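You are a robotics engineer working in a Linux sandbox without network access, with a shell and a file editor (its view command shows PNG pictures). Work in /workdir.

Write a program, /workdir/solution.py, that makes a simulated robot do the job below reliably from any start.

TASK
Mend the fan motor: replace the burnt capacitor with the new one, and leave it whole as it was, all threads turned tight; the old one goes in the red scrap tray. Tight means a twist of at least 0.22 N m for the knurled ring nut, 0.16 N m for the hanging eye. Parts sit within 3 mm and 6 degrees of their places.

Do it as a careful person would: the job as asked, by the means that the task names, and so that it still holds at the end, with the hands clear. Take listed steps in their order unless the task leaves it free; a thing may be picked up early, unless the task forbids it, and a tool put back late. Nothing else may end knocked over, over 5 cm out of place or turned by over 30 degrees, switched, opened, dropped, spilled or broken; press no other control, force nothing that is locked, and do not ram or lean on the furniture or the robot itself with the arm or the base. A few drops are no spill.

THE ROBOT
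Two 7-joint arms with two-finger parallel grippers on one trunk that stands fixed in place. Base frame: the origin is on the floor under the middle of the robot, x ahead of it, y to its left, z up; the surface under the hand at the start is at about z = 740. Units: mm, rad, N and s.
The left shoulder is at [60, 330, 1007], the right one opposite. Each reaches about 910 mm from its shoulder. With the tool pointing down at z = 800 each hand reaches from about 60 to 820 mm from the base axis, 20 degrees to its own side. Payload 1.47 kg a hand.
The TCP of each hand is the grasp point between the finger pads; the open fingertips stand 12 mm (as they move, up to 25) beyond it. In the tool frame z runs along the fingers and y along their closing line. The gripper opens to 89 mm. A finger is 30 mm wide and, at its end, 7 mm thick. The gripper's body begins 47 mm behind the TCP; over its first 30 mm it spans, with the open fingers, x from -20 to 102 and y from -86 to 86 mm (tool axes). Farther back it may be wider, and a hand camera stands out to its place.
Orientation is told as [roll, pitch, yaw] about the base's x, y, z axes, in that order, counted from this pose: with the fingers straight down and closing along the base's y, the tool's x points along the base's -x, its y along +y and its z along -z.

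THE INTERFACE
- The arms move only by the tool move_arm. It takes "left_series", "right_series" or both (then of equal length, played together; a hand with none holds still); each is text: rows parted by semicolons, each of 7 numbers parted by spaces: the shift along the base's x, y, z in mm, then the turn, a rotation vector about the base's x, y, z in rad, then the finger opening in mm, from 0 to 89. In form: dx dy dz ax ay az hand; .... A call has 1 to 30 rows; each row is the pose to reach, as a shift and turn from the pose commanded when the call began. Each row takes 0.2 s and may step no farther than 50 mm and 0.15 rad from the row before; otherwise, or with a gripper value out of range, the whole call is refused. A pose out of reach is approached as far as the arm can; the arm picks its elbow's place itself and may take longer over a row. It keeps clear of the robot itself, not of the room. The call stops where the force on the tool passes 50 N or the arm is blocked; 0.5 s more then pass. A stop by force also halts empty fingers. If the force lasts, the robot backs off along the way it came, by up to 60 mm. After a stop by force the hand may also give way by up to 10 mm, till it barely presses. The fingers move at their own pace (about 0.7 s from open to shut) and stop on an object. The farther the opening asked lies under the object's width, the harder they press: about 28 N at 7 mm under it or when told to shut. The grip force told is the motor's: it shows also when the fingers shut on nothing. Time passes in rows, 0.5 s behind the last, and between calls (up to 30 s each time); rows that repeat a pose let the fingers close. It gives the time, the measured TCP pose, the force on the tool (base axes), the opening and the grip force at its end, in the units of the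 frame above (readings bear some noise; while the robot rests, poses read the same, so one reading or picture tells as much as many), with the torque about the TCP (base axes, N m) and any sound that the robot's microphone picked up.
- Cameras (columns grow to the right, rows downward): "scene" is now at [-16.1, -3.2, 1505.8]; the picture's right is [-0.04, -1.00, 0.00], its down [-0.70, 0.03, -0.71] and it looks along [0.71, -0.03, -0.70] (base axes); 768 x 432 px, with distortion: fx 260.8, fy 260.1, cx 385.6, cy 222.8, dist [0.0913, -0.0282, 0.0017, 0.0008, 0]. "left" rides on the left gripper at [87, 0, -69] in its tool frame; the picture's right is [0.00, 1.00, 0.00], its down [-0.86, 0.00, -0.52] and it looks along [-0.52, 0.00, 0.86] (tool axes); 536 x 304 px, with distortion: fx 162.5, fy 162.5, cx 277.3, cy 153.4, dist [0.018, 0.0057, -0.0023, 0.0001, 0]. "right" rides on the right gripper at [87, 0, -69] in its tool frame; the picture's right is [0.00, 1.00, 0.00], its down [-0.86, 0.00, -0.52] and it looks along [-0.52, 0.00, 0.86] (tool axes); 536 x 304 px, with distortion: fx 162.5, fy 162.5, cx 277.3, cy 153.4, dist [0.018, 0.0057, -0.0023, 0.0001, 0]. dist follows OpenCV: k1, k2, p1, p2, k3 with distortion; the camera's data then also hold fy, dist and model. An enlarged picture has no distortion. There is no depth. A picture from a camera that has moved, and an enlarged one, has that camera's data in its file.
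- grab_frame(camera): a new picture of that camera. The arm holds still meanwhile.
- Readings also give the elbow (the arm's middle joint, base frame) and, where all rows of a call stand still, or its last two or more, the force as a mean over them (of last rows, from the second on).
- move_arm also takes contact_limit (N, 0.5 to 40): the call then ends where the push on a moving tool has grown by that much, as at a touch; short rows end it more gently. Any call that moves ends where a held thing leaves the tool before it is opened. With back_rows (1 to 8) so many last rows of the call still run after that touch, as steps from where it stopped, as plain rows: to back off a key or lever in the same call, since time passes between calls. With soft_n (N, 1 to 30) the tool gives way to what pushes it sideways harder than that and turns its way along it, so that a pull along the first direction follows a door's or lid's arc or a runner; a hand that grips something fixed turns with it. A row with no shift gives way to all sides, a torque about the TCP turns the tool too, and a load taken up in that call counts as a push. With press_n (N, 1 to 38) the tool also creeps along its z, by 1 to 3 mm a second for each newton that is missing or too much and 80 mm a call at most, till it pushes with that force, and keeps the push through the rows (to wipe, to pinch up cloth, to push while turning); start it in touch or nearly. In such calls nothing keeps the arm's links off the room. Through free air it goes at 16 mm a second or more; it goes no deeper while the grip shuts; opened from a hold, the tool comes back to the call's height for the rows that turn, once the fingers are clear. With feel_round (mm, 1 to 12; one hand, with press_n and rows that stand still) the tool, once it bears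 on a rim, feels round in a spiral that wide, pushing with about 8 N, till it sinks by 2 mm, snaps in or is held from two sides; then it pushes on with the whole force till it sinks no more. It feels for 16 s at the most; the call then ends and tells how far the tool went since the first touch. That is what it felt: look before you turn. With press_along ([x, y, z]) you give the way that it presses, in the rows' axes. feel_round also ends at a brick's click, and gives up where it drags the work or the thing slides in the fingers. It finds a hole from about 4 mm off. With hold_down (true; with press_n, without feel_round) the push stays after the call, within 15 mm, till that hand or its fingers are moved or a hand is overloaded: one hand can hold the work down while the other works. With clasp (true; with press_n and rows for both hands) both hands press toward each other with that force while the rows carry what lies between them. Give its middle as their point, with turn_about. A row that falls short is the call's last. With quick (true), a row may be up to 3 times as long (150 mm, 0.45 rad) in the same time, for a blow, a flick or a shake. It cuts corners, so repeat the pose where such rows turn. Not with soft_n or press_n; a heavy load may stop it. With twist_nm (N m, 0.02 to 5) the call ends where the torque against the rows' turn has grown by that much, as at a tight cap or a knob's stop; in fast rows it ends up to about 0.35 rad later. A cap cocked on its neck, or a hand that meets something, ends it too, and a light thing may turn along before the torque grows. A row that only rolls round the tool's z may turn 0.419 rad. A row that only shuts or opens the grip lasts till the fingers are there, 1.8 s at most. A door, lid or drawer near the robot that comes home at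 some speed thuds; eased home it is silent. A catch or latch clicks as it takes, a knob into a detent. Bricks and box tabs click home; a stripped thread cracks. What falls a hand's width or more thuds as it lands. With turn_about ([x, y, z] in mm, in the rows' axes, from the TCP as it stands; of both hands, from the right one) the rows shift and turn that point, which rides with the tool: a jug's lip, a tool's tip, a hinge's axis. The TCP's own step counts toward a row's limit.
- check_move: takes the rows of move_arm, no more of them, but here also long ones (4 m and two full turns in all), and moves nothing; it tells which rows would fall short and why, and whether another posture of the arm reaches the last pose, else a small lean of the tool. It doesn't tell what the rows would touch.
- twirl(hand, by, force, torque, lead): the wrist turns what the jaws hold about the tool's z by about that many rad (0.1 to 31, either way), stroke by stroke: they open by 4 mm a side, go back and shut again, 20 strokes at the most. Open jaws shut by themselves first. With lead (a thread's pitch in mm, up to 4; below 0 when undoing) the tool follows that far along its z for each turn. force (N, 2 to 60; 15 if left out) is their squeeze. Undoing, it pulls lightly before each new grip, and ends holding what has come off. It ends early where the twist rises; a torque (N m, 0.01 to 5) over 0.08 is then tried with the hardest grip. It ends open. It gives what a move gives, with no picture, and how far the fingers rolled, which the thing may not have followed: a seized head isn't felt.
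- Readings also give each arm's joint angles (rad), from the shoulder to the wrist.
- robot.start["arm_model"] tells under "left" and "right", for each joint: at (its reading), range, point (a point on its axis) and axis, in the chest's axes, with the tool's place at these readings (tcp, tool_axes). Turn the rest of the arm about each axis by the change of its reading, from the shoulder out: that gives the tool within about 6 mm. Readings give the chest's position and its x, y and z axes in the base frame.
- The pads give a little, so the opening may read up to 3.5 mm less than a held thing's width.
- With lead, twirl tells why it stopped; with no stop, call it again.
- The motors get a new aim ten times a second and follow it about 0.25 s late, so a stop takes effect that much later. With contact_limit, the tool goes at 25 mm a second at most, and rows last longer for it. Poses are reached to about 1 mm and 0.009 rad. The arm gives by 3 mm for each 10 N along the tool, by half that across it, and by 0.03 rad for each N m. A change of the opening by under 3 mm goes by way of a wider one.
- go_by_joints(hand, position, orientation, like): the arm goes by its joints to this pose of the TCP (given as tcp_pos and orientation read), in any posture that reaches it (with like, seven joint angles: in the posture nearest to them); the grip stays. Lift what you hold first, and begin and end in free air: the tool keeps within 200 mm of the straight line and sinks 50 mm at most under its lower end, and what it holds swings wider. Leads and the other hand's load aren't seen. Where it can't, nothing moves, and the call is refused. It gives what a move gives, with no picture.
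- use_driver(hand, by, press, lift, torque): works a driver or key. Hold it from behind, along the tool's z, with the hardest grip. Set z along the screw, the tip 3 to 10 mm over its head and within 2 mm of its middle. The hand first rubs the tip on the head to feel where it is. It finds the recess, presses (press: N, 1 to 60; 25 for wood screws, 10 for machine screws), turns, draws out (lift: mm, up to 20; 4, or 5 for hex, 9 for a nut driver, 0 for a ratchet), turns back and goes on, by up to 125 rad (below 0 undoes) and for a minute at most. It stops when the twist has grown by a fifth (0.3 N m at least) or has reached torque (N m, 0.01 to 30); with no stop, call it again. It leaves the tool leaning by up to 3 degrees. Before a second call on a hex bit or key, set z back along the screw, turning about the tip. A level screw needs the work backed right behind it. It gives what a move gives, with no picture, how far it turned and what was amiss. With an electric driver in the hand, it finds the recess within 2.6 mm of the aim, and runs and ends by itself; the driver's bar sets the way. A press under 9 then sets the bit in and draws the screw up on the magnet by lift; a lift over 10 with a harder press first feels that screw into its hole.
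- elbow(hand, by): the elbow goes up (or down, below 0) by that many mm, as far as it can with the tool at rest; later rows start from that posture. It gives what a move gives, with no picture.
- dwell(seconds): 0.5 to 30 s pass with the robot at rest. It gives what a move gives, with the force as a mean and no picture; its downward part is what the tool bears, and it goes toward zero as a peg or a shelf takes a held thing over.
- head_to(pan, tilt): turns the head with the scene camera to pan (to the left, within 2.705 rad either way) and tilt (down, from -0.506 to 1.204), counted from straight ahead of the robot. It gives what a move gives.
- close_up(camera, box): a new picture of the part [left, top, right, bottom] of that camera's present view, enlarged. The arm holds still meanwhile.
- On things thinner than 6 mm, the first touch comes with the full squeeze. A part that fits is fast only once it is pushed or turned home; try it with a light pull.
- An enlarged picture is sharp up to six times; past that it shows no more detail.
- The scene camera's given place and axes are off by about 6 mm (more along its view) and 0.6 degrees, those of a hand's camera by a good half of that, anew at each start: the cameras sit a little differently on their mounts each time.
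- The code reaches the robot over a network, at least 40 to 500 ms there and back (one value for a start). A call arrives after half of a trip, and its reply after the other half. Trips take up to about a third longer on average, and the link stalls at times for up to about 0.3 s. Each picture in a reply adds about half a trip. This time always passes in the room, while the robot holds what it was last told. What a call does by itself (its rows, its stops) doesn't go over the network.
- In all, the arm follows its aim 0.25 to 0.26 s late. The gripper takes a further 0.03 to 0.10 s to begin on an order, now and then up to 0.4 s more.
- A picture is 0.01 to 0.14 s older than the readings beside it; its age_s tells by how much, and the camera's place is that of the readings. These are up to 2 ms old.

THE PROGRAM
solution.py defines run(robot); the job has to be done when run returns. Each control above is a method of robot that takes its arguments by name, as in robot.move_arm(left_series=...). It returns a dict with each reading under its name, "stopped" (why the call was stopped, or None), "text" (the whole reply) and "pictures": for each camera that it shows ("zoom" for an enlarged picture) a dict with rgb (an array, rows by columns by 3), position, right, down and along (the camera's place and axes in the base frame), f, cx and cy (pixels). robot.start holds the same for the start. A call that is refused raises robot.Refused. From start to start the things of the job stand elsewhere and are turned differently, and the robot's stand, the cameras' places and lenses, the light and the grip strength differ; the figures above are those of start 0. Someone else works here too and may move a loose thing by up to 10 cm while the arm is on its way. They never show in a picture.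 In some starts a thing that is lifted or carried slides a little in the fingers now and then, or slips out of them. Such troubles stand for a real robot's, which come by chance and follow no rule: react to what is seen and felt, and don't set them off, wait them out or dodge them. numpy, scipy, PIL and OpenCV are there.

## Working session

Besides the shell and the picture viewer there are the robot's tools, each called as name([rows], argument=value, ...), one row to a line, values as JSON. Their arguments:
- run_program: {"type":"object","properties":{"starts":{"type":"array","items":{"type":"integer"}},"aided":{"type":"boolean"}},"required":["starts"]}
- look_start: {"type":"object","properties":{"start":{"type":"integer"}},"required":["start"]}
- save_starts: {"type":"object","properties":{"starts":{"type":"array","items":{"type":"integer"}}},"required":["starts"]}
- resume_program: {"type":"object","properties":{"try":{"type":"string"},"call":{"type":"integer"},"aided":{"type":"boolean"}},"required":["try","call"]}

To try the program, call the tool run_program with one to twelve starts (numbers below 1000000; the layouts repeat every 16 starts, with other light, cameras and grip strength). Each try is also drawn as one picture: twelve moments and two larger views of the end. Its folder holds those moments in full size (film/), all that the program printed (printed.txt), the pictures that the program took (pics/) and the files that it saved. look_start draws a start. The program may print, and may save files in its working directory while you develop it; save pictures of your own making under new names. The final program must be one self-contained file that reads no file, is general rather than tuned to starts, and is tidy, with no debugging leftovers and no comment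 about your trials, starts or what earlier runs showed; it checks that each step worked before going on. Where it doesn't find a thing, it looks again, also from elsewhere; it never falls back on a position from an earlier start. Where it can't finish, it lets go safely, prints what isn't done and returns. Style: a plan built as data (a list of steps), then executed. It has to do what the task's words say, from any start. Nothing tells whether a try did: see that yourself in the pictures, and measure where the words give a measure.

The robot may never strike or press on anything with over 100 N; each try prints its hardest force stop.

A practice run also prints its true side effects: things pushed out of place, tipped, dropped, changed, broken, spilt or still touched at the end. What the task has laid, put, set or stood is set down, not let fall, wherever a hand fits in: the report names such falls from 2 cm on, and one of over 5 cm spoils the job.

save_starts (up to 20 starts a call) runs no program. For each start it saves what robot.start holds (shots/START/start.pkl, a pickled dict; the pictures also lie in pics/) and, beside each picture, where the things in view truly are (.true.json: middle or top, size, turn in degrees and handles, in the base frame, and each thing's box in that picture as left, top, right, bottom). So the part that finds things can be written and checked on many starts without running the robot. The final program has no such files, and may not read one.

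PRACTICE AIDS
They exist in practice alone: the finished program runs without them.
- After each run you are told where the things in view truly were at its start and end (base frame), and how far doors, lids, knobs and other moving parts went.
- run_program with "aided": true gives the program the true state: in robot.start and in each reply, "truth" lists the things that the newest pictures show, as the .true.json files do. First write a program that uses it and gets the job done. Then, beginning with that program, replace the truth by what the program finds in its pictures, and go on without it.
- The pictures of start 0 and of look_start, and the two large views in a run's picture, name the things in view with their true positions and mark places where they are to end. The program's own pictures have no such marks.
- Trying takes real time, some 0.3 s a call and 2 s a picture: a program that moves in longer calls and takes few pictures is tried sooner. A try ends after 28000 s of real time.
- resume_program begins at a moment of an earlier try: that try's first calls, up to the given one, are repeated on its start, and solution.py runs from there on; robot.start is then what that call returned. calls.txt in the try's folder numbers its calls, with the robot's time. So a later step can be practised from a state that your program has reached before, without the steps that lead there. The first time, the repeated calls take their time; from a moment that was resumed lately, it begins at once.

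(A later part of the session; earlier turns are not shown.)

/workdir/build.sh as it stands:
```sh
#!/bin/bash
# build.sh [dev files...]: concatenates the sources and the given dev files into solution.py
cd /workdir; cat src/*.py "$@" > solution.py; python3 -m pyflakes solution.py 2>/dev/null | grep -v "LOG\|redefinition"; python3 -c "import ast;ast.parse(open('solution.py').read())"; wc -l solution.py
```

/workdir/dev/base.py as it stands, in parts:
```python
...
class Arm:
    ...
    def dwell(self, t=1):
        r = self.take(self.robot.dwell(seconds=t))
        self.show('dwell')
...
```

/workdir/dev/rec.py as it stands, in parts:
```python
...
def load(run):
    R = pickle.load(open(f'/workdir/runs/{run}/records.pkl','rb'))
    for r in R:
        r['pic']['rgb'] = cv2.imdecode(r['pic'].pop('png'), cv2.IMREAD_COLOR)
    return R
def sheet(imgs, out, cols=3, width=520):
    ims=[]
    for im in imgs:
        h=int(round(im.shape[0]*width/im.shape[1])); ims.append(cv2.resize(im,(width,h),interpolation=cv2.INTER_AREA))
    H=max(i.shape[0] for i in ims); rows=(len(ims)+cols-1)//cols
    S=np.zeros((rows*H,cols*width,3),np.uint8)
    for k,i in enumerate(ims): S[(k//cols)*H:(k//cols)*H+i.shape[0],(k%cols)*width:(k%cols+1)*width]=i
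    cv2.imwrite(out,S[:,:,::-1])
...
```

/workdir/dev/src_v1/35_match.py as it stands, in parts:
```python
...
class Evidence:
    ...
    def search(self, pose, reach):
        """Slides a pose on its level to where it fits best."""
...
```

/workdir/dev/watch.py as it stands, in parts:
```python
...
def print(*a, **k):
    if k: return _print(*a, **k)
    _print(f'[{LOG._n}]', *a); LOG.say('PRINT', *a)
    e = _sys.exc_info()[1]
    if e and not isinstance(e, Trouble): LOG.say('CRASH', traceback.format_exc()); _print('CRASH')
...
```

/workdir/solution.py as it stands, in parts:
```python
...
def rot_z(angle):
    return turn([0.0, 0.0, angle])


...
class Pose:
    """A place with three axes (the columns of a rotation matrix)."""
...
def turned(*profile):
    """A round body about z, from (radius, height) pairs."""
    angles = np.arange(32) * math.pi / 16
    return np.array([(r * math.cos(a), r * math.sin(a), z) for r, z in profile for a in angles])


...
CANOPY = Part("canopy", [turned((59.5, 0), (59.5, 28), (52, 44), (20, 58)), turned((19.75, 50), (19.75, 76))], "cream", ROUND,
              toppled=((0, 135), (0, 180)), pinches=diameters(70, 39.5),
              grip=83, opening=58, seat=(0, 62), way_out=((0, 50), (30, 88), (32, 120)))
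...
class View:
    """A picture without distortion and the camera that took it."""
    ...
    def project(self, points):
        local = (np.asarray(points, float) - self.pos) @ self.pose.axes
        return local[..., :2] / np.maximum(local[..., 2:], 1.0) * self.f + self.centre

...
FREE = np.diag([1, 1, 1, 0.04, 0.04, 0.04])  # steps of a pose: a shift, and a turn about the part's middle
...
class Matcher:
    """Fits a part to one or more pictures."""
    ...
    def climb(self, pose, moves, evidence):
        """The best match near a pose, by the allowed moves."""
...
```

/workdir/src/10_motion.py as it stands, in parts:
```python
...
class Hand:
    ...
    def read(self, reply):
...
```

```bash
cd /workdir && cat dev/watch.py dev/log.py dev/short.py; ./build.sh dev/watch.py dev/log.py
```

```text
TRUE = {EYE: 'hanging eye', NUT: 'knurled ring nut', CANOPY: 'canopy', CLIP: 'retaining clip', OLD: 'burnt capacitor', NEW: 'new capacitor', TRAY: 'fan scrap tray'}
import time as _time, sys as _sys
def _f(a, n=1): return np.round(np.asarray(a, float), n).tolist()
def _wrap(cls, name, after=None, before=None):
    fn = getattr(cls, name)
    def call(self, *a, **k):
        if before: before(self, *a, **k)
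        r = fn(self, *a, **k)
        if after: after(self, r, *a, **k)
        return r
    call.__name__ = name; setattr(cls, name, call)
def _looked(self, view, points=None):
    LOG.records[-1]['extra'] = dict(view=(view.pose.pos, view.pose.axes), grey=self.grey.copy())
_wrap(Camera, 'look', _looked)
def _truth(part, pose):
    t = next((t for t in (LOG.records[-1]['truth'] or []) if t['name'] == TRUE[part]), None)
    if not t: return ''
    if part is TRAY: return f"ERR {_f(pose.pos + [0, 0, 4] - t['top'])} yaw {math.degrees(wrap(2 * (pose.yaw - math.radians(t['yaw'] + 90))) / 2):.0f}"
    dy = math.degrees(wrap((pose.yaw - math.radians(t['yaw'] + (180 if part is EYE else 90))) * 2 * math.pi / part.period) * part.period / 2 / math.pi)
    return f"ERR {_f(pose.carry(part.middle) - t['centre'])} yaw {dy:.0f} true tilt {t.get('tilt')} at {t['centre']}"
def _fitted(self, m, places, known):
    LOG.records[-1]['extra'].update(part=self.part.name, places=places, n=len(self.views), pose=(m.pose.pos, m.pose.axes))
    LOG.say('FIT', self.part.name, len(self.views), 'views', _f(m.pose.pos), 'tilt %.0f' % math.degrees(math.acos(np.clip(m.pose.axes[2, 2], -1, 1))), 'levels', _f([p[2] for p in places], 0),
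            'score %.2f o %.2f f %.2f' % (m.score, m.outline, m.fill), 'GOOD' if self.convinces(m) else 'BAD', _truth(self.part, m.pose), 'cpu %.1f' % (_time.process_time() - self._t))
_wrap(Matcher, 'fit_resting', _fitted, lambda self, places, known: setattr(self, '_t', _time.process_time()))
_wrap(Mover, 'touch_top', lambda s, r, part, *a: LOG.say('TOP', part.name, '%.1f' % r, 'snapped', s.left.snapped))
_wrap(Finder, 'see_eye', lambda s, r: LOG.say('EYE', _truth(EYE, s.bench.poses[EYE])))
_wrap(Finder, 'see_socket', lambda s, r: LOG.say('SOCKET', _truth(CLIP, s.bench.poses[CLIP])))
_wrap(Finder, 'measure_motor', lambda s, r: LOG.say('MOTOR', _f(s.bench.motor.pos, 2), _f(s.bench.motor.yaw, 3), _truth(CANOPY, s.bench.poses[CANOPY])))
_wrap(Bench, 'sightings', lambda s, r, view, part: (LOG.records[-1]['extra'].update(sight=part.name), LOG.say('SIGHT', part.name, _f(r, 0), _truth(part, upright([0, 0, 0]))[-30:])))
_wrap(Handler, 'pick', None, lambda s, part, g: LOG.say('PICK', part.name, g.hand.side, 'tool', _f(g.tool.pos), 'lean %.2f' % math.acos(-np.clip((s.bench.poses[part] @ g.tool).axes[2, 2], -1, 1)), 'width', g.width, 'tipping %.2f' % g.tipping))
_wrap(Handler, 'set_down', None, lambda s, hand, pose: LOG.say('SET', hand.load.name, _f(pose.pos), 'yaw %.2f' % pose.yaw))
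_wrap(Job, 'offer', lambda s, r, part: LOG.say('OFFERED', part.name, _f((s.left.pose @ s.left.hold).pos - s.bench.seat(part).pos)))
_carry = carry_out
_print = print
def print(*a, **k):
    if k: return _print(*a, **k)
    _print(f'[{LOG._n}]', *a); LOG.say('PRINT', *a)
    e = _sys.exc_info()[1]
    if e and not isinstance(e, Trouble): LOG.say('CRASH', traceback.format_exc()); _print('CRASH')
def carry_out(job, action, *arguments):
    LOG.tag = action.__name__ + ''.join(' ' + a.name for a in arguments); LOG.say('=====', LOG.tag)
    return _carry(job, getattr(Job, action.__name__), *arguments)
_wrap(Handler, 'drag', None, lambda s, part: LOG.say('DRAG', part.name))

import pickle, traceback
class Logged:
    """Dev harness: logs every call to a file."""
    def __init__(self, robot):
        self._r = robot; self.start = robot.start; self.Refused = robot.Refused
        self._f = open('log.txt', 'w'); self._n = 0; self.truth = {}; self.records = []; self.last = robot.start
        self._note(robot.start)
    def _note(self, r):
        for t in r.get('truth', []) or []: self.truth[t['name']] = t
    def say(self, *a):
        print('   #', *a, file=self._f, flush=True)
    def __getattr__(self, name):
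        fn = getattr(self._r, name)
        def call(**kw):
            self._n += 1
            try: r = fn(**kw)
            except Exception as e:
                print(self._n, name, 'REFUSED', e, file=self._f, flush=True); raise
            s = 'right' if ('right_series' in kw or kw.get('hand') == 'right') else 'left'
            k2 = {k: v for k, v in kw.items() if not k.endswith('_series')}
            rows = kw.get(s + '_series', '').split(';')
            last = ' '.join(f'{float(v):.3g}' for v in rows[-1].split())
            if s + '_tcp_pos' in r:
                self.last = r
                print(f"{self._n} t={r['time']} {s[0]} {name if name != 'move_arm' else ''}[{len(rows)}: {last}]{k2 or ''} p={r[s+'_tcp_pos']} o={r[s+'_orientation']} F={r[s+'_wrist_force']} T={r[s+'_ft_torque']} op={r[s+'_opening']} j={np.round(r[s+'_joint angles'],2).tolist()} j7={r[s+'_joint angles'][6]:.2f}",
                      ('STOP ' + r['stopped'][:90].replace('(left hand): ', '').replace('stopped in ', '').replace('the force on the tool ', '')[:48]) if r['stopped'] else '',
                      [l[:160] for l in r['text'].split('\n') if not l.startswith(('left', 'right', 'chest', 'head', 'time', 'stop'))] or '', file=self._f, flush=True)
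            else:
                print(self._n, name, last, k2, r['text'][:200] if name == 'check_move' else '', file=self._f, flush=True)
            if r.get('pictures'):
                self._note(r)
                for key, p in r['pictures'].items():
                    self.records.append(dict(n=self._n, tag=getattr(self, 'tag', ''), camera=kw.get('camera'), pic={k: v for k, v in p.items()}, truth=r.get('truth'), extra=getattr(self, 'extra', None),
                        state={k: v for k, v in self.last.items() if k.startswith(('left', 'right', 'time'))}))
            return r
        return call
    tag = ''; extra = None
    def close(self):
        self._f.close()
        for rec in self.records:
            rec['pic']['png'] = cv2.imencode('.png', rec['pic'].pop('rgb'))[1]
        pickle.dump(self.records, open('records.pkl', 'wb'))

_run = run
def run(robot):
    global LOG
    LOG = Logged(robot)
    try:
        _run(LOG)
    except Exception:
        LOG.say(traceback.format_exc()); print(traceback.format_exc()[-300:])
    finally:
        LOG.close()
import sys,re
# compact view of a log: short.py file from to
f=sys.argv[1]; a=int(sys.argv[2]) if len(sys.argv)>2 else 0; b=int(sys.argv[3]) if len(sys.argv)>3 else 10**9
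n=0
for l in open(f):
    m=re.match(r'(\d+) ',l)
    if m: n=int(m.group(1))
    if a<=n<=b:
        l=l.rstrip().replace(', ',',').replace("'",'').replace('contact_limit','cl').replace('changed by as much as was asked','cl')
        l=re.sub(r' o=\[([^,]*),([^,]*),([^\]]*)\]',lambda m:' yaw=%.2f'%float(m.group(3))+('' if abs(float(m.group(1)))+abs(float(m.group(2)))<0.02 else ' tilt=%s,%s'%(m.group(1),m.group(2))),l)
        l=re.sub(r' T=\[[^,]*,[^,]*,([^\]]*)\]',r' Tz=\1',l)
        l=re.sub(r'F=\[([^\]]*)\]',lambda m:'F='+','.join('%.0f'%float(v) for v in m.group(1).split(',')),l)
        print(l[:260])
1806 solution.py
```

```bash
cd /workdir && python3 - <<'E'
from PIL import Image, ImageDraw
import glob
W,H=268,152
rows=[]
for r in ('058_start108','059_start116','059_start122','059_start114'):
    fs=sorted(glob.glob(f'runs/{r}/pics/*_zoom.png'))
    print(r,[f[-12:-9] for f in fs])
    rows.append((r,fs[-14:-2]))
M=Image.new('RGB',(W*6,H*8))
for j,(r,fs) in enumerate(rows):
  for i,f in enumerate(fs):
    im=Image.open(f).convert('RGB').resize((W,H)); ImageDraw.Draw(im).text((3,3),r[-3:]+' '+f[-12:-9],fill=(255,255,0)); M.paste(im,(i%6*W,(2*j+i//6)*H))
M.save('dev/check_canopy.png')
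E
```

```text
058_start108 ['005', '006', '010', '012', '015', '017', '020', '022', '025', '039', '041', '044', '046', '049', '051', '053', '055', '217', '219', '233', '235', '237', '240', '242', '260', '272', '279', '281', '283', '297', '299', '325', '327', '352', '354', '362', '364', '366', '369', '371', '373', '406', '408', '506', '508']
059_start116 ['005', '006', '010', '012', '015', '020', '023', '025', '028', '037', '039', '042', '044', '047', '049', '219', '221', '249', '251', '258', '260', '262', '264', '267', '269', '307', '309', '337', '339', '350', '352', '354', '356', '358', '360', '394', '396', '490', '492']
059_start122 ['005', '006', '008', '011', '013', '016', '018', '021', '023', '036', '039', '044', '046', '049', '051', '222', '224', '248', '250', '257', '259', '261', '263', '266', '268', '299', '301', '329', '331', '343', '345', '347', '349', '352', '354', '385', '387', '489', '491']
059_start114 ['005', '006', '010', '016', '018', '021', '027', '029', '032', '042', '044', '048', '052', '055', '057', '213', '216', '243', '245', '251', '254', '256', '258', '262', '284', '290', '320', '323', '348', '350', '381', '383', '386', '388', '416', '418', '420', '422', '448', '450', '539', '541']
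```

View /workdir/dev/check_canopy.png

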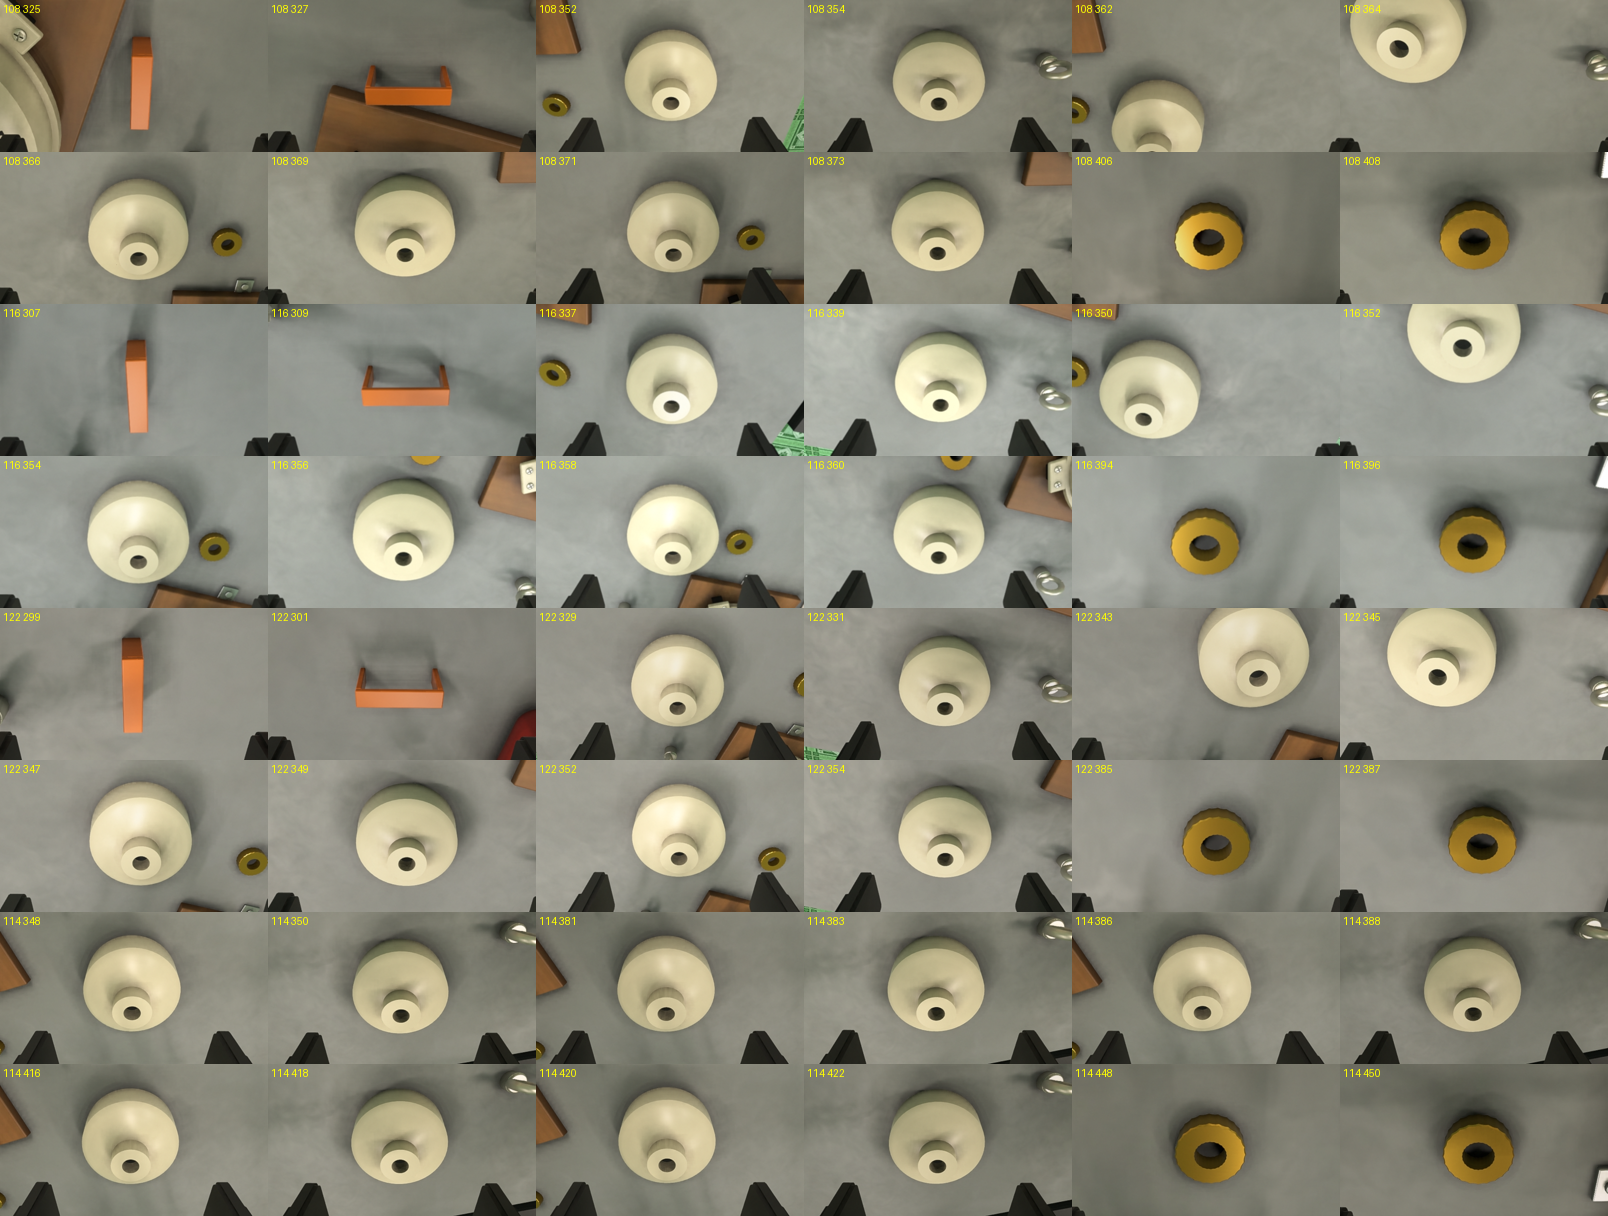

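run_program(starts=[114,1010,1026,1042], aided=true)

```text
start 114: the program ran to its end; ended at 932 s after 515 calls; force stops 0; side effects: none; picture: runs/060_start114/film.png
truly, at the start (base frame, mm): canopy middle [600.0, 50.0, 840.0], turned -90.0 degrees; new capacitor middle [685.0, -113.0, 754.0], turned -58.0 degrees; knurled ring nut middle [600.0, 50.0, 884.0], turned -90.0 degrees; hanging eye middle [600.0, 50.0, 920.0], turned -90.0 degrees; fan scrap tray top [501.0, -200.0, 744.0], turned 177.0 degrees
truly, at the end (base frame, mm): canopy middle [601.0, 50.0, 840.0], turned -90.0 degrees; new capacitor middle [569.0, 50.0, 820.0], turned -90.0 degrees; knurled ring nut middle [600.0, 50.0, 884.0], turned -162.0 degrees; hanging eye middle [600.0, 50.0, 920.0], turned 94.0 degrees; burnt capacitor middle [501.0, -196.0, 758.0], turned -3.0 degrees; fan scrap tray top [501.0, -200.0, 744.0], turned 177.0 degrees
[515] The fan motor is mended.

start 1010: the program ran to its end; ended at 818 s after 488 calls; force stops 0; side effects: none; picture: runs/060_start1010/film.png
truly, at the start (base frame, mm): canopy middle [600.0, 50.0, 840.0], turned -90.0 degrees; new capacitor middle [685.0, -113.0, 754.0], turned -58.0 degrees; knurled ring nut middle [600.0, 50.0, 884.0], turned -90.0 degrees; hanging eye middle [600.0, 50.0, 920.0], turned -90.0 degrees; fan scrap tray top [501.0, -200.0, 744.0], turned 177.0 degrees
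truly, at the end (base frame, mm): canopy middle [601.0, 50.0, 840.0], turned -88.0 degrees; new capacitor middle [569.0, 50.0, 820.0], turned -91.0 degrees; knurled ring nut middle [600.0, 50.0, 884.0], turned 178.0 degrees; hanging eye middle [600.0, 50.0, 920.0], turned 95.0 degrees; burnt capacitor middle [502.0, -197.0, 758.0], turned -2.0 degrees; fan scrap tray top [501.0, -200.0, 744.0], turned 177.0 degrees
[488] The fan motor is mended.

start 1026: the program ran to its end; ended at 1000 s after 531 calls; force stops 0; side effects: none; picture: runs/060_start1026/film.png
truly, at the start (base frame, mm): canopy middle [600.0, 50.0, 840.0], turned -90.0 degrees; new capacitor middle [685.0, -113.0, 754.0], turned -58.0 degrees; knurled ring nut middle [600.0, 50.0, 884.0], turned -90.0 degrees; hanging eye middle [600.0, 50.0, 920.0], turned -90.0 degrees; fan scrap tray top [501.0, -200.0, 744.0], turned 177.0 degrees; red scrap tray middle [501.0, -200.0, 755.0], turned 177.0 degrees
truly, at the end (base frame, mm): canopy middle [601.0, 50.0, 840.0], turned -65.0 degrees; new capacitor middle [569.0, 50.0, 820.0], turned -89.0 degrees; knurled ring nut middle [600.0, 50.0, 884.0], turned 179.0 degrees; hanging eye middle [600.0, 50.0, 920.0], turned 94.0 degrees; burnt capacitor middle [504.0, -200.0, 758.0], turned -3.0 degrees; fan scrap tray top [501.0, -200.0, 744.0], turned 177.0 degrees
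[308] Trouble: the canopy slipped out of the fingers.
[531] The fan motor is mended.

start 1042: the program ran to its end; ended at 836 s after 512 calls; force stops 0; side effects: none; picture: runs/060_start1042/film.png
truly, at the start (base frame, mm): canopy middle [600.0, 50.0, 840.0], turned -90.0 degrees; new capacitor middle [685.0, -113.0, 754.0], turned -58.0 degrees; knurled ring nut middle [600.0, 50.0, 884.0], turned -90.0 degrees; hanging eye middle [600.0, 50.0, 920.0], turned -90.0 degrees; fan scrap tray top [501.0, -200.0, 744.0], turned 177.0 degrees
truly, at the end (base frame, mm): canopy middle [601.0, 50.0, 840.0], turned -90.0 degrees; new capacitor middle [569.0, 50.0, 820.0], turned -90.0 degrees; knurled ring nut middle [600.0, 50.0, 884.0], turned -166.0 degrees; hanging eye middle [600.0, 50.0, 920.0], turned 89.0 degrees; burnt capacitor middle [505.0, -201.0, 758.0], turned -2.0 degrees; fan scrap tray top [501.0, -200.0, 744.0], turned 177.0 degrees
[512] The fan motor is mended.
```

```bash
cd /workdir && python3 dev/short.py runs/057_start1140/log.txt 262 290 | sed 's/ j=\[[^]]*\]//' | cut -c1-220
```

```text
262 t=443.7 l [10: -0 -0 -24 0 0 0 8]{cl: 4.0} p=[569.8,248.9,862.7] yaw=0.00 F=-0,1,1 Tz=-0.03 op=8.5 j7=-2.83 STOP row 9 cl; the c
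263 t=445.5 l [6: 0 0 0 0 0 0 8]{press_n: 18.0} p=[570.0,248.6,862.3] yaw=0.00 F=-9,3,18 Tz=0.02 op=8.5 j7=-2.83
264 t=446.5 l [2: 0 0 20 0 0 0 8] p=[570.1,249.2,872.9] yaw=0.00 F=0,0,1 Tz=-0.05 op=8.4 j7=-2.84
   # TOP clip -1.0 snapped True
   # ===== mount canopy
265 t=447.4 l [2: 0 0 80.4 0 0 0 89] p=[569.5,248.9,953.6] yaw=0.00 F=-0,-0,0 Tz=-0.02 op=88.7 j7=-2.90
266 t=450.6 l [13: -189 113 -52.4 -0.0018 0.0014 1.8 89] p=[380.9,361.8,900.3] yaw=1.81 F=0,0,-1 Tz=0.02 op=88.7 j7=-1.64
267 close_up  {camera: left,box: [154,78,394,213]}
268 t=453.8 l [12: 21.6 37.1 0.937 -0.001 0.0071 1.6 89] p=[403.0,399.2,901.7] yaw=-2.88 F=-0,0,0 Tz=0.03 op=88.7 j7=-0.23
269 close_up  {camera: left,box: [154,78,391,212]}
   # FIT canopy 2 views [372.8,392.0,740.3] tilt 0 levels [740.0] score 1.38 o 0.69 f 0.96 GOOD ERR [-1.2,1.0,0.3] yaw 3 true tilt 0 at [374.0,391.0,778.0] cpu 0.6
   # PICK canopy left tool [0.0,0.0,83.0] lean 0.00 width 39.5 tipping 0.00
270 t=455.6 l [2: -30.2 -7.16 -43.9 0.0097 0.0026 0.0033 58] p=[371.8,392.1,857.0] yaw=-2.88 F=-1,1,0 Tz=-0.02 op=58.0 j7=-0.24
271 t=457.6 l [7: 0.986 -0.0552 -33.7 -0.0029 -0.0008 0.0033 58]{cl: 8} p=[373.2,391.8,824.1] yaw=-2.88 F=0,1,-0 Tz=0.02 op=58.0 j7=-0.21
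272 t=458.4 l [1: -0.331 0.196 -0.64 -0.0031 -0.0008 -0.0029 58] p=[373.5,391.7,823.3] yaw=-2.88 F=-1,0,1 Tz=-0.01 op=58.0 j7=-0.22
273 t=459.2 l [1: -0.571 0.276 -0.0004 0.0043 -0.0005 -0.003 58] p=[373.0,392.1,823.3] yaw=-2.88 F=1,-1,0 Tz=-0.02 op=58.0 j7=-0.22
274 t=460.7 l [1: 0 0 0 0 0 0 0] p=[373.1,392.2,823.5] yaw=-2.88 F=2,-0,-0 Tz=-0.03 op=39.6 j7=-0.22
275 t=461.9 l [3: 0 0 22 0 0 0 0] p=[372.8,391.7,845.1] yaw=-2.88 F=0,-1,-1 Tz=-0.01 op=39.0 j7=-0.24
276 t=463.7 l [6: 152 -106 166 -0.0007 -0.0002 -0.0015 0] p=[524.7,286.6,1014.0] yaw=-2.88 F=1,-1,-0 Tz=-0.03 op=39.0 j7=0.30
277 t=464.8 l [2: 39 -28.6 -2.5 -0.0004 -0.0022 -0.0019 0] p=[563.4,257.5,1010.4] yaw=-2.89 F=0,0,-1 Tz=0.01 op=39.0 j7=0.56
278 t=465.6 l [1: 5.25 -2.97 -4.9 -0.0015 0.0058 0.007 0] p=[569.1,254.9,1005.1] yaw=-2.88 F=0,0,-1 Tz=0.0 op=39.0 j7=0.59
279 t=467.5 l [6: 1.52 -0.665 -31.6 -0.0012 -0.0034 -0.004 0]{cl: 5} p=[570.0,253.5,972.8] yaw=-2.88 F=0,1,-1 Tz=-0.01 op=39.0 j7=0.62
280 t=470.0 l [9: 30.3 -3.68 -37.3 -0.0012 -0.0034 -0.004 0]{cl: 5} p=[600.2,250.1,935.9] yaw=-2.89 F=0,-1,-1 Tz=-0.02 op=39.0 j7=0.68
281 t=473.8 l [16: -0 -0 -38.4 0 0 0 0]{cl: 4.0} p=[600.5,250.2,897.4] yaw=-2.89 F=-1,-1,-1 Tz=0.0 op=39.0 j7=0.71
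282 t=475.3 l [7: -0 -0 -16 0 0 0 0]{cl: 4.0} p=[600.7,250.0,891.1] yaw=-2.89 F=-0,0,-1 Tz=0.02 op=39.0 j7=0.72 STOP row 5 cl; the c
283 t=477.9 l [10: 0 0 0 0 0 0 0]{press_n: 5.0,soft_n: 3} p=[600.8,249.8,891.1] yaw=-2.89 F=-4,2,6 Tz=0.03 op=39.0 j7=0.72
284 t=494.7 l [3: 0 0 0 0 0 0 0]{press_n: 8,feel_round: 5} p=[600.4,249.1,890.3] yaw=-2.94 F=-4,7,7 Tz=-0.08 op=39.0 j7=0.66  [the left tool went since the first touch: [-0.4,-0.7,-0.8]]
285 t=496.5 l [5: -1.4 0.435 45.2 0 0 0 0] p=[598.8,244.6,931.4] yaw=-2.94 F=0,1,-1 Tz=-0.02 op=39.0 j7=0.62
286 t=498.3 l [6: -29.5 9.35 42.1 0 0 0 0] p=[569.5,253.8,973.5] yaw=-2.94 F=1,0,-1 Tz=0.01 op=39.0 j7=0.52
287 t=499.8 l [4: -2.15 0.44 32 0 0 0 0] p=[566.7,254.0,1006.3] yaw=-2.94 F=0,-0,-0 Tz=0.03 op=39.0 j7=0.48
   # PRINT Trouble: the canopy does not go into its place.
288 t=501.0 l [3: 0 0 6 0 0 0 0]{cl: 6} p=[567.4,253.8,1012.1] yaw=-2.94 F=-0,0,-1 Tz=-0.03 op=39.0 j7=0.48
   # SET canopy [372.0,392.0,740.3] yaw -0.06
289 t=502.0 l [2: -39 27.7 -0.971 -0.0009 0.0027 0 0] p=[529.0,282.4,1010.9] yaw=-2.94 F=0,0,-1 Tz=0.03 op=39.0 j7=0.27
290 t=503.8 l [6: -157 110 -162 -0.0028 0.0137 0 0] p=[371.3,392.5,849.6] yaw=-2.94 F=-0,0,-0 Tz=0.01 op=39.0 j7=-0.28
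```

```bash
cd /workdir && sed -n 296,400p runs/059_start114/calls.txt | tr '\n' ';' | sed 's/move_arm/m/g'; echo; cat dev/resume.py; for r in 114 1010 1026 1042; do echo == $r; awk '/===== mount canopy/,/===== mount ring/' runs/060_start$r/log.txt > /tmp/x.txt; python3 dev/short.py /tmp/x.txt | sed 's/ j=\[[^]]*\]//' | cut -c1-200 | grep -A0 "FIT\|cl: 4\|press_n\|OFFERED\|TOP"; grep MOTOR runs/060_start$r/log.txt; done
```

```text
296 554.1 s m;297 556.6 s m;298 558.6 s m;299 559.7 s m;300 561.0 s m;301 563.8 s m;302 564.0 s close_up;303 567.3 s m;304 567.5 s close_up;305 569.7 s m;306 571.8 s m;307 572.8 s m;308 573.7 s m;309 574.6 s m;310 576.2 s m;311 577.6 s m;312 579.5 s m;313 580.6 s m;314 581.8 s m;315 583.9 s m;316 586.5 s m;317 588.8 s m;318 591.6 s m;319 594.3 s m;320 597.0 s m;321 614.0 s m;322 615.7 s m;323 617.7 s m;324 619.2 s m;325 620.6 s m;326 622.9 s m;327 626.1 s go_by_joints;328 629.9 s m;329 632.6 s m;330 634.5 s m;331 635.8 s m;332 639.0 s m;333 639.2 s close_up;334 642.5 s m;335 642.7 s close_up;336 646.9 s m;337 647.2 s close_up;338 650.6 s m;339 650.9 s close_up;340 653.2 s m;341 655.5 s m;342 656.5 s m;343 658.3 s m;344 659.6 s m;345 661.8 s m;346 662.9 s m;347 664.0 s m;348 666.0 s m;349 668.7 s m;350 672.5 s m;351 673.4 s m;352 674.4 s m;353 676.2 s m;354 679.0 s m;355 696.1 s m;356 698.0 s m;357 700.0 s m;358 701.5 s m;359 702.9 s m;360 704.2 s m;361 706.2 s m;362 709.0 s m;363 710.2 s m;364 711.5 s m;365 714.6 s m;366 714.8 s close_up;367 718.1 s m;368 718.3 s close_up;369 722.6 s m;370 722.8 s close_up;371 726.1 s m;372 726.4 s close_up;373 728.5 s m;374 730.6 s m;375 731.5 s m;376 732.5 s m;377 733.8 s m;378 735.2 s m;379 737.2 s m;380 738.3 s m;381 739.5 s m;382 741.5 s m;383 744.2 s m;384 747.0 s m;385 749.7 s m;386 752.5 s m;387 753.6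 s m;388 754.9 s m;389 756.2 s m;390 758.8 s m;391 760.7 s m;392 761.8 s m;393 763.3 s m;394 764.7 s m;395 765.9 s m;396 768.1 s m;397 768.4 s close_up;398 771.7 s m;399 771.9 s close_up;400 774.0 s m;

# dev only: rebuilds the job's state at a resumed moment of a logged try
import re as _re2, pickle as _pk
def _resumed_job(robot, run, poses):
    pictures = {}
    for c in ('scene', 'left', 'right'):
        pictures.update(robot.grab_frame(camera=c)['pictures'])
    robot.start = dict(robot.dwell(seconds=0.5), pictures=pictures)
    job = Job(robot)
    recs = _pk.load(open(f'/workdir/runs/{run}/records.pkl', 'rb'))
    def pic(r): return dict(r['pic'], rgb=cv2.imdecode(r['pic']['png'], cv2.IMREAD_COLOR))
    r = recs[1]; job.head.grey = recs[-1]['extra']['grey']
    view = View(pic(r), pose_of(r['pic']), job.head.grey)
    job.head.learn_grey(job.bench.cells()[40:175:4, 90:290:4].reshape(-1, 3), view)
    job.bench.chart(view)
    for hand in job.hands:
        mine = [r for r in recs if r['camera'] == hand.side]
        if not mine: continue
        r, cam = mine[-1], job.cameras[hand]
        cam.grey = r['extra']['grey']; reading = pose_of(r['pic'])
        reading = Pose(np.array(r['state'][hand.side + '_tcp_pos']) + reading.axes @ (cam.mount.pos @ cam.mount.axes), reading.axes)
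        cam.error = reading.inverse() @ Pose(*r['extra']['view'])
    m = _re2.search(r'MOTOR (\[[^\]]*\])', open(f'/workdir/runs/{run}/log.txt').read())
    job.bench.poses.clear(); job.bench.place_motor(upright(eval(m.group(1))), poses)
    job.working = min(job.hands, key=lambda hand: hand.pos[2])
    return job
def _steps(job, steps):
    for action, *arguments in steps:
        if not carry_out(job, action, *arguments): print('FAILED'); return
== 114
   # FIT canopy 2 views [371.5,198.5,740.2] tilt 0 levels [740.0] score 1.43 o 0.72 f 0.96 GOOD ERR [-1.5,-0.5,0.2] yaw -2 true tilt 0 at [373.0,199.0,778.0] cpu 0.8
--
318 t=594.0 l [16: -0 -0 -38.2 0 0 0 0]{cl: 4.0} p=[600.3,50.5,897.4] yaw=2.62 F=0,-0,-1 Tz=-0.01 op=40.3 j7=0.22
--
320 t=597.5 l [7: -0 -0 -16 0 0 0 0]{cl: 4.0} p=[600.4,50.4,885.3] yaw=2.62 F=-0,-0,0 Tz=0.0 op=40.3 j7=0.23 STOP row 7 cl; the c
321 t=600.3 l [10: 0 0 0 0 0 0 0]{press_n: 5.0,soft_n: 3} p=[600.2,50.3,885.1] yaw=2.61 F=1,-0,3 Tz=-0.04 op=40.3 j7=0.22
   # OFFERED canopy [0.1,0.5,-0.3]
--
326 t=607.6 l [10: -0 -0 -24 0 0 0 22]{cl: 4.0} p=[601.0,50.4,903.0] yaw=2.62 F=-0,1,1 Tz=-0.03 op=21.7 j7=0.21 STOP row 9 cl; the c
327 t=609.6 l [6: 0 0 0 0 0 0 22]{press_n: 5.0} p=[601.1,50.4,903.0] yaw=2.62 F=-0,-1,4 Tz=0.04 op=21.7 j7=0.21
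--
   # TOP canopy -0.5 snapped False
   # MOTOR [600.26, 49.95, 740.2] -0.002 ERR [0.3, -0.1, 0.2] yaw -0 true tilt 0 at [600.0, 50.0, 840.0]
== 1010
   # FIT canopy 2 views [371.4,200.7,740.4] tilt 0 levels [740.0] score 1.47 o 0.73 f 0.97 GOOD ERR [-0.6,1.7,0.4] yaw -6 true tilt 0 at [372.0,199.0,778.0] cpu 0.6
--
319 t=539.9 l [16: -0 -0 -38.2 0 0 0 0]{cl: 4.0} p=[599.9,49.4,917.4] yaw=2.87 F=-1,0,-1 Tz=-0.01 op=39.8 j7=0.55 STOP row 10 cl; the
320 t=542.4 l [10: 0 0 0 0 0 0 0]{press_n: 5.0,soft_n: 3} p=[600.1,49.6,894.5] yaw=2.87 F=-0,-0,-0 Tz=0.01 op=39.8 j7=0.56
321 t=545.0 l [10: 0 0 0 0 0 0 0]{press_n: 5.0,soft_n: 3} p=[600.1,49.9,885.5] yaw=2.87 F=-1,2,4 Tz=-0.03 op=39.8 j7=0.56
   # OFFERED canopy [-0.4,0.4,-0.1]
--
326 t=551.9 l [10: -0 -0 -24 0 0 0 22]{cl: 4.0} p=[600.7,49.7,903.2] yaw=2.87 F=-0,-0,-0 Tz=-0.01 op=21.6 j7=0.54 STOP row 8 cl; the c
327 t=553.7 l [6: 0 0 0 0 0 0 22]{press_n: 5.0} p=[600.7,49.3,903.1] yaw=2.87 F=-2,1,5 Tz=-0.06 op=21.9 j7=0.54
--
   # TOP canopy -0.6 snapped False
   # MOTOR [599.93, 49.79, 740.39] -0.005 ERR [-0.1, -0.2, 0.4] yaw -0 true tilt 0 at [600.0, 50.0, 840.0]
== 1026
   # FIT canopy 2 views [483.4,279.2,740.1] tilt 0 levels [740.0] score 1.50 o 0.76 f 0.97 GOOD ERR [-1.6,1.2,0.1] yaw -6 true tilt 0 at [485.0,278.0,778.0] cpu 0.7
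--
307 t=582.5 l [6: 65.9 -160 166 -0.0001 0.0001 -0.391 0] p=[552.8,120.5,1011.1] yaw=2.75 F=0,0,0 Tz=-0.02 op=0.0 j7=0.16 STOP row 6 the held thing left the tool; the commande
--
311 t=596.7 l [30: -0 -0 -96 0 0 0 22]{cl: 4.0} p=[600.8,49.6,894.8] yaw=-0.00 F=0,0,0 Tz=0.0 op=22.3 j7=-2.24
--
   # TOP canopy -inf snapped False
--
   # FIT canopy 2 views [554.3,55.1,808.0] tilt 135 levels [740.0,753.0,802.0] score 0.59 o 0.29 f 0.79 BAD ERR [67.2,-206.7,3.1] yaw -7 true tilt 0 at [514.0,261.0,778.0] cpu 1.7
--
   # FIT canopy 2 views [515.0,261.7,740.1] tilt 0 levels [740.0] score 1.59 o 0.81 f 0.98 GOOD ERR [1.0,0.7,0.1] yaw 5 true tilt 0 at [514.0,261.0,778.0] cpu 0.7
--
   # FIT canopy 2 views [512.6,261.7,740.1] tilt 0 levels [740.0] score 1.48 o 0.75 f 0.97 GOOD ERR [-1.4,0.7,0.1] yaw 2 true tilt 0 at [514.0,261.0,778.0] cpu 0.7
--
343 t=661.1 l [16: -0 -0 -38.7 0 0 0 0]{cl: 4.0} p=[599.6,50.6,896.6] yaw=-3.14 F=-3,-1,1 Tz=-0.06 op=40.1 j7=0.59
--
351 t=669.8 l [7: -0 -0 -16 0 0 0 0]{cl: 4.0} p=[599.4,50.4,889.8] yaw=-3.14 F=-2,-2,-2 Tz=-0.05 op=40.1 j7=0.59 STOP row 5 cl; the c
352 t=672.6 l [10: 0 0 0 0 0 0 0]{press_n: 5.0,soft_n: 3} p=[599.4,50.3,885.2] yaw=-3.14 F=-6,-1,6 Tz=0.07 op=40.1 j7=0.60
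   # OFFERED canopy [-0.3,-0.3,-0.0]
--
357 t=680.9 l [10: -0 -0 -24 0 0 0 22]{cl: 4.0} p=[600.1,50.8,903.3] yaw=-3.14 F=-0,0,1 Tz=0.0 op=21.6 j7=0.59 STOP row 9 cl; the c
358 t=682.8 l [6: 0 0 0 0 0 0 22]{press_n: 5.0} p=[600.1,50.4,903.2] yaw=-3.14 F=-3,0,5 Tz=0.01 op=21.6 j7=0.59
--
   # TOP canopy -0.2 snapped False
   # MOTOR [600.03, 50.33, 740.12] 0.0 ERR [0.0, 0.3, 0.1] yaw 0 true tilt 0 at [600.0, 50.0, 840.0]
== 1042
   # FIT canopy 2 views [564.5,296.8,740.2] tilt 0 levels [740.0] score 1.35 o 0.68 f 0.96 GOOD ERR [-0.5,0.8,0.2] yaw 2 true tilt 0 at [565.0,296.0,778.0] cpu 0.6
--
326 t=540.5 l [15: -0 -0 -37.2 0 0 0 0]{cl: 4.0} p=[599.6,49.7,898.1] yaw=2.61 F=1,-0,-1 Tz=0.03 op=40.3 j7=0.25
--
328 t=543.5 l [7: -0 -0 -16 0 0 0 0]{cl: 4.0} p=[600.2,50.2,885.7] yaw=2.62 F=-1,0,0 Tz=0.05 op=40.3 j7=0.26 STOP row 7 cl; the c
329 t=546.0 l [10: 0 0 0 0 0 0 0]{press_n: 5.0,soft_n: 3} p=[600.2,49.9,885.7] yaw=2.62 F=-2,0,3 Tz=-0.08 op=40.3 j7=0.26
   # OFFERED canopy [0.4,-0.3,-0.1]
--
333 t=552.3 l [10: -0 -0 -24 0 0 0 22]{cl: 4.0} p=[599.4,50.0,903.2] yaw=2.62 F=-1,1,1 Tz=0.03 op=21.7 j7=0.25 STOP row 8 cl; the c
334 t=554.1 l [6: 0 0 0 0 0 0 22]{press_n: 5.0} p=[599.4,49.9,903.1] yaw=2.62 F=-2,2,5 Tz=0.0 op=21.7 j7=0.25
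--
   # TOP canopy -0.4 snapped False
   # MOTOR [599.96, 49.68, 740.19] -0.003 ERR [-0.0, -0.3, 0.2] yaw -0 true tilt 0 at [600.0, 50.0, 840.0]
```

```bash
cd /workdir && grep -l "canopy does not go" runs/*/printed.txt | tr '\n' ' '; echo; for p in "canopy" "clip" "new capacitor" "ring nut" "hanging eye"; do echo "$p: $(cat runs/05[0-9]_*/printed.txt | grep -c "$p does not go") / $(cat runs/05[0-9]_*/printed.txt | grep -c "$p did not go home")"; done; ls -d runs/05[0-9]_* | wc -l; python3 - <<'E'
import glob,re
import numpy as np
E=[]
for f in sorted(glob.glob('/workdir/runs/0[456][0-9]_*/log.txt')):
    t=open(f).read()
    m=re.search(r'===== mount canopy(.*?)(===== mount ring|$)',t,re.S)
    if not m: continue
    s=m.group(1)
    fit=re.findall(r'FIT canopy 2 views .*? tilt 0 .*?ERR \[(.*?)\]',s)
    mot=re.search(r'MOTOR \[(.*?)\]',t)
    if fit and mot:
        e=np.array(eval(fit[-1])); E.append(e)
        if 'feel_round' in s: print(f[14:-8], e, mot.group(1), 'feel', s.count('feel_round'), 'fail', s.count('does not go'), re.findall(r'first touch: (\[.*?\])',s))
E=np.array(E); print(len(E), E.mean(0), E.std(0), np.abs(E).max(0))
E
```

```text
runs/023_start56/printed.txt runs/057_start1140/printed.txt runs/059_start114/printed.txt 
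canopy: 3 / 0
clip: 0 / 0
new capacitor: 0 / 0
ring nut: 0 / 0
hanging eye: 0 / 0
34
040_start23 [-1.2 -0.4  0.1] 600.13, 200.18, 740.11 feel 1 fail 0 ['[-2.9, -1.2, -1.0]']
057_start1034 [-0.7  0.5  0.3] 700.25, 299.59, 740.3 feel 1 fail 0 ['[-2.0, -0.1, -34.0]']
057_start1140 [-1.3  0.7  0.3] 599.97, 249.74, 740.3 feel 1 fail 1 ['[-0.4, -0.7, -0.8]']
36 [ 25.84722222 -27.31666667  22.63055556] [142.42956249 141.72610224 131.79077446] [863.1 855.5 802.3]
```

```bash
cd /workdir && cat > dev/r_d.py <<'E'

def run(robot):
    def show(tag, r):
        t = [t for t in robot.grab_frame(camera='scene').get('truth', []) if t['name'] == 'canopy']
        print(tag, r['left_tcp_pos'], r['left_orientation'], r['left_wrist_force'], r['left_ft_torque'], r['left_opening'], np.round(r['left_joint angles'], 2).tolist(), [(x['centre'], x.get('tilt')) for x in t])
    show('at', robot.dwell(seconds=0.5))
E
./build.sh dev/r_d.py; cat dev/rec.py | head -40; ls runs/*/records.pkl | wc -l
```

```text
1713 solution.py
import pickle, cv2, numpy as np, sys
def load(run):
    R = pickle.load(open(f'/workdir/runs/{run}/records.pkl','rb'))
    for r in R:
        r['pic']['rgb'] = cv2.imdecode(r['pic'].pop('png'), cv2.IMREAD_COLOR)
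    return R
def sheet(imgs, out, cols=3, width=520):
    ims=[]
    for im in imgs:
        h=int(round(im.shape[0]*width/im.shape[1])); ims.append(cv2.resize(im,(width,h),interpolation=cv2.INTER_AREA))
    H=max(i.shape[0] for i in ims); rows=(len(ims)+cols-1)//cols
    S=np.zeros((rows*H,cols*width,3),np.uint8)
    for k,i in enumerate(ims): S[(k//cols)*H:(k//cols)*H+i.shape[0],(k%cols)*width:(k%cols+1)*width]=i
    cv2.imwrite(out,S[:,:,::-1])
if __name__=='__main__':
    out=sys.argv[1]; cols=int(sys.argv[2]); width=int(sys.argv[3]); tags=sys.argv[4].split(',')
    ims=[]
    for run in sys.argv[5:]:
        for r in load(run):
            if r['tag'] in tags or tags==['*']: ims.append(r['pic']['rgb'])
    sheet(ims,out,cols,width); print(len(ims), ims[0].shape)
140
```

resume_program(try="059_start114", call=320, aided=true)

```text
start 114: the program ran to its end; ended at 599 s after 2 calls; force stops 0; side effects: fan canopy is still touched; picture: runs/061_start114/film.png
truly, at the start (base frame, mm): canopy middle [600.0, 50.0, 840.0], turned -90.0 degrees; new capacitor middle [685.0, -113.0, 754.0], turned -58.0 degrees; knurled ring nut middle [600.0, 50.0, 884.0], turned -90.0 degrees; hanging eye middle [600.0, 50.0, 920.0], turned -90.0 degrees; fan scrap tray top [501.0, -200.0, 744.0], turned 177.0 degrees
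truly, at the end (base frame, mm): canopy middle [601.0, 50.0, 840.0], turned -90.0 degrees; new capacitor middle [569.0, 50.0, 820.0], turned -90.0 degrees; knurled ring nut middle [628.0, 248.0, 746.0], turned 118.0 degrees; hanging eye middle [404.0, 58.0, 766.0], turned -115.0 degrees; burnt capacitor middle [504.0, -200.0, 758.0], turned -3.0 degrees; fan scrap tray top [501.0, -200.0, 744.0], turned 177.0 degrees; leaflet middle [826.0, 7.0, 873.0], turned -88.0 degrees; red scrap tray middle [501.0, -200.0, 755.0], turned 177.0 degrees
at [599.6, 50.1, 891.9] [0.0, -0.003, 2.871] [-2.1, 0.6, 4.6] [-0.24, 0.14, -0.02] 39.2 [-1.86, -0.95, 1.91, 1.47, 0.9, 1.37, -0.28] [([601.0, 50.0, 840.0], 0)]
```

```bash
cd /workdir && ls src && ./build.sh && cp solution.py /tmp/sol.py && cat > dev/t_canopy_bias.py <<'E'
import sys, glob, os, pickle
os.environ['OMP_NUM_THREADS']='1'
sys.path[:0]=['/tmp','/workdir/dev']
import numpy as np, cv2
cv2.setNumThreads(1)
import sol as S
from dataclasses import replace
from multiprocessing import Pool
def cases():
    out=[]
    for f in sorted(glob.glob('/workdir/runs/*/records.pkl')):
        try: R=pickle.load(open(f,'rb'))
        except Exception: continue
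        for i,r in enumerate(R):
            e=r.get('extra') or {}
            if isinstance(e,dict) and e.get('part')=='canopy' and e.get('n')==2 and r.get('truth'):
                t=[t for t in r['truth'] if t['name']=='canopy']
                if t and t[0].get('tilt')==0 and abs(t[0]['centre'][2]-778)<1 and np.linalg.norm(e['pose'][0][:2]-t[0]['centre'][:2])<6 and np.linalg.norm(np.array(e['places'][0][:2])-t[0]['centre'][:2])<20:
                    out.append((f,[R[i],R[i-1]],np.array(t[0]['centre']),e['pose']))
    return out
C=cases()
def views(c):
    return [S.View(dict(r['pic'],rgb=cv2.imdecode(r['pic']['png'],cv2.IMREAD_COLOR)),S.Pose(*r['extra']['view']),r['extra']['grey']) for r in c[1]]
def one(a):
    k,profile=a; c=C[k]; V=views(c)
    part=replace(S.CANOPY,pieces=[S.turned(*profile),S.CANOPY.pieces[1]])
    m=S.Matcher(V,part,c[2]); pose=S.Pose(*c[3])
    f=m.climb(pose,S.FREE[[0,1]],m.fine); f=m.climb(f.pose,S.FREE[[0,1]],m.fine)
    yaw=c[1][0]['state']['left_orientation'][2]
    return [*(S.rot_z(-yaw)@(f.pose.pos-c[2]))[:2], f.score, f.outline]
if __name__=='__main__':
    print(len(C))
    with Pool(os.cpu_count()) as P:
        for profile in eval(sys.argv[1]):
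            E=np.array(P.map(one,[(k,profile) for k in range(len(C))]))
            print(profile,'mean',E.mean(0).round(2),'std',E.std(0).round(2)[:2],flush=True)
    ims=[]
    for c in C[::max(1,len(C)//3)][:3]:
        for v in views(c):
            im=cv2.resize(np.uint8(v.rgb),None,fx=3,fy=3,interpolation=cv2.INTER_CUBIC)
            for p in v.project(np.vstack([S.turned(*profile),S.CANOPY.pieces[1]])+[*c[2][:2],740]): cv2.circle(im,tuple(np.int32((p+.5)*3)),1,(255,0,0),-1)
            ims.append(im[100:820,450:1170])
    import rec; rec.sheet(ims,'/workdir/dev/canopy_model.png',3,560)
E
nproc; python3 dev/t_canopy_bias.py "[((59.5,0),(59.5,28),(52,44),(20,58))]"
```

```text
10_motion.py
20_parts.py
30_sight.py
35_match.py
40_bench.py
50_mover.py
55_finder.py
60_handler.py
70_job.py
80_plan.py
1707 solution.py
2
184
((59.5, 0), (59.5, 28), (52, 44), (20, 58)) mean [1.08 0.2  1.38 0.69] std [0.57 1.03]
```

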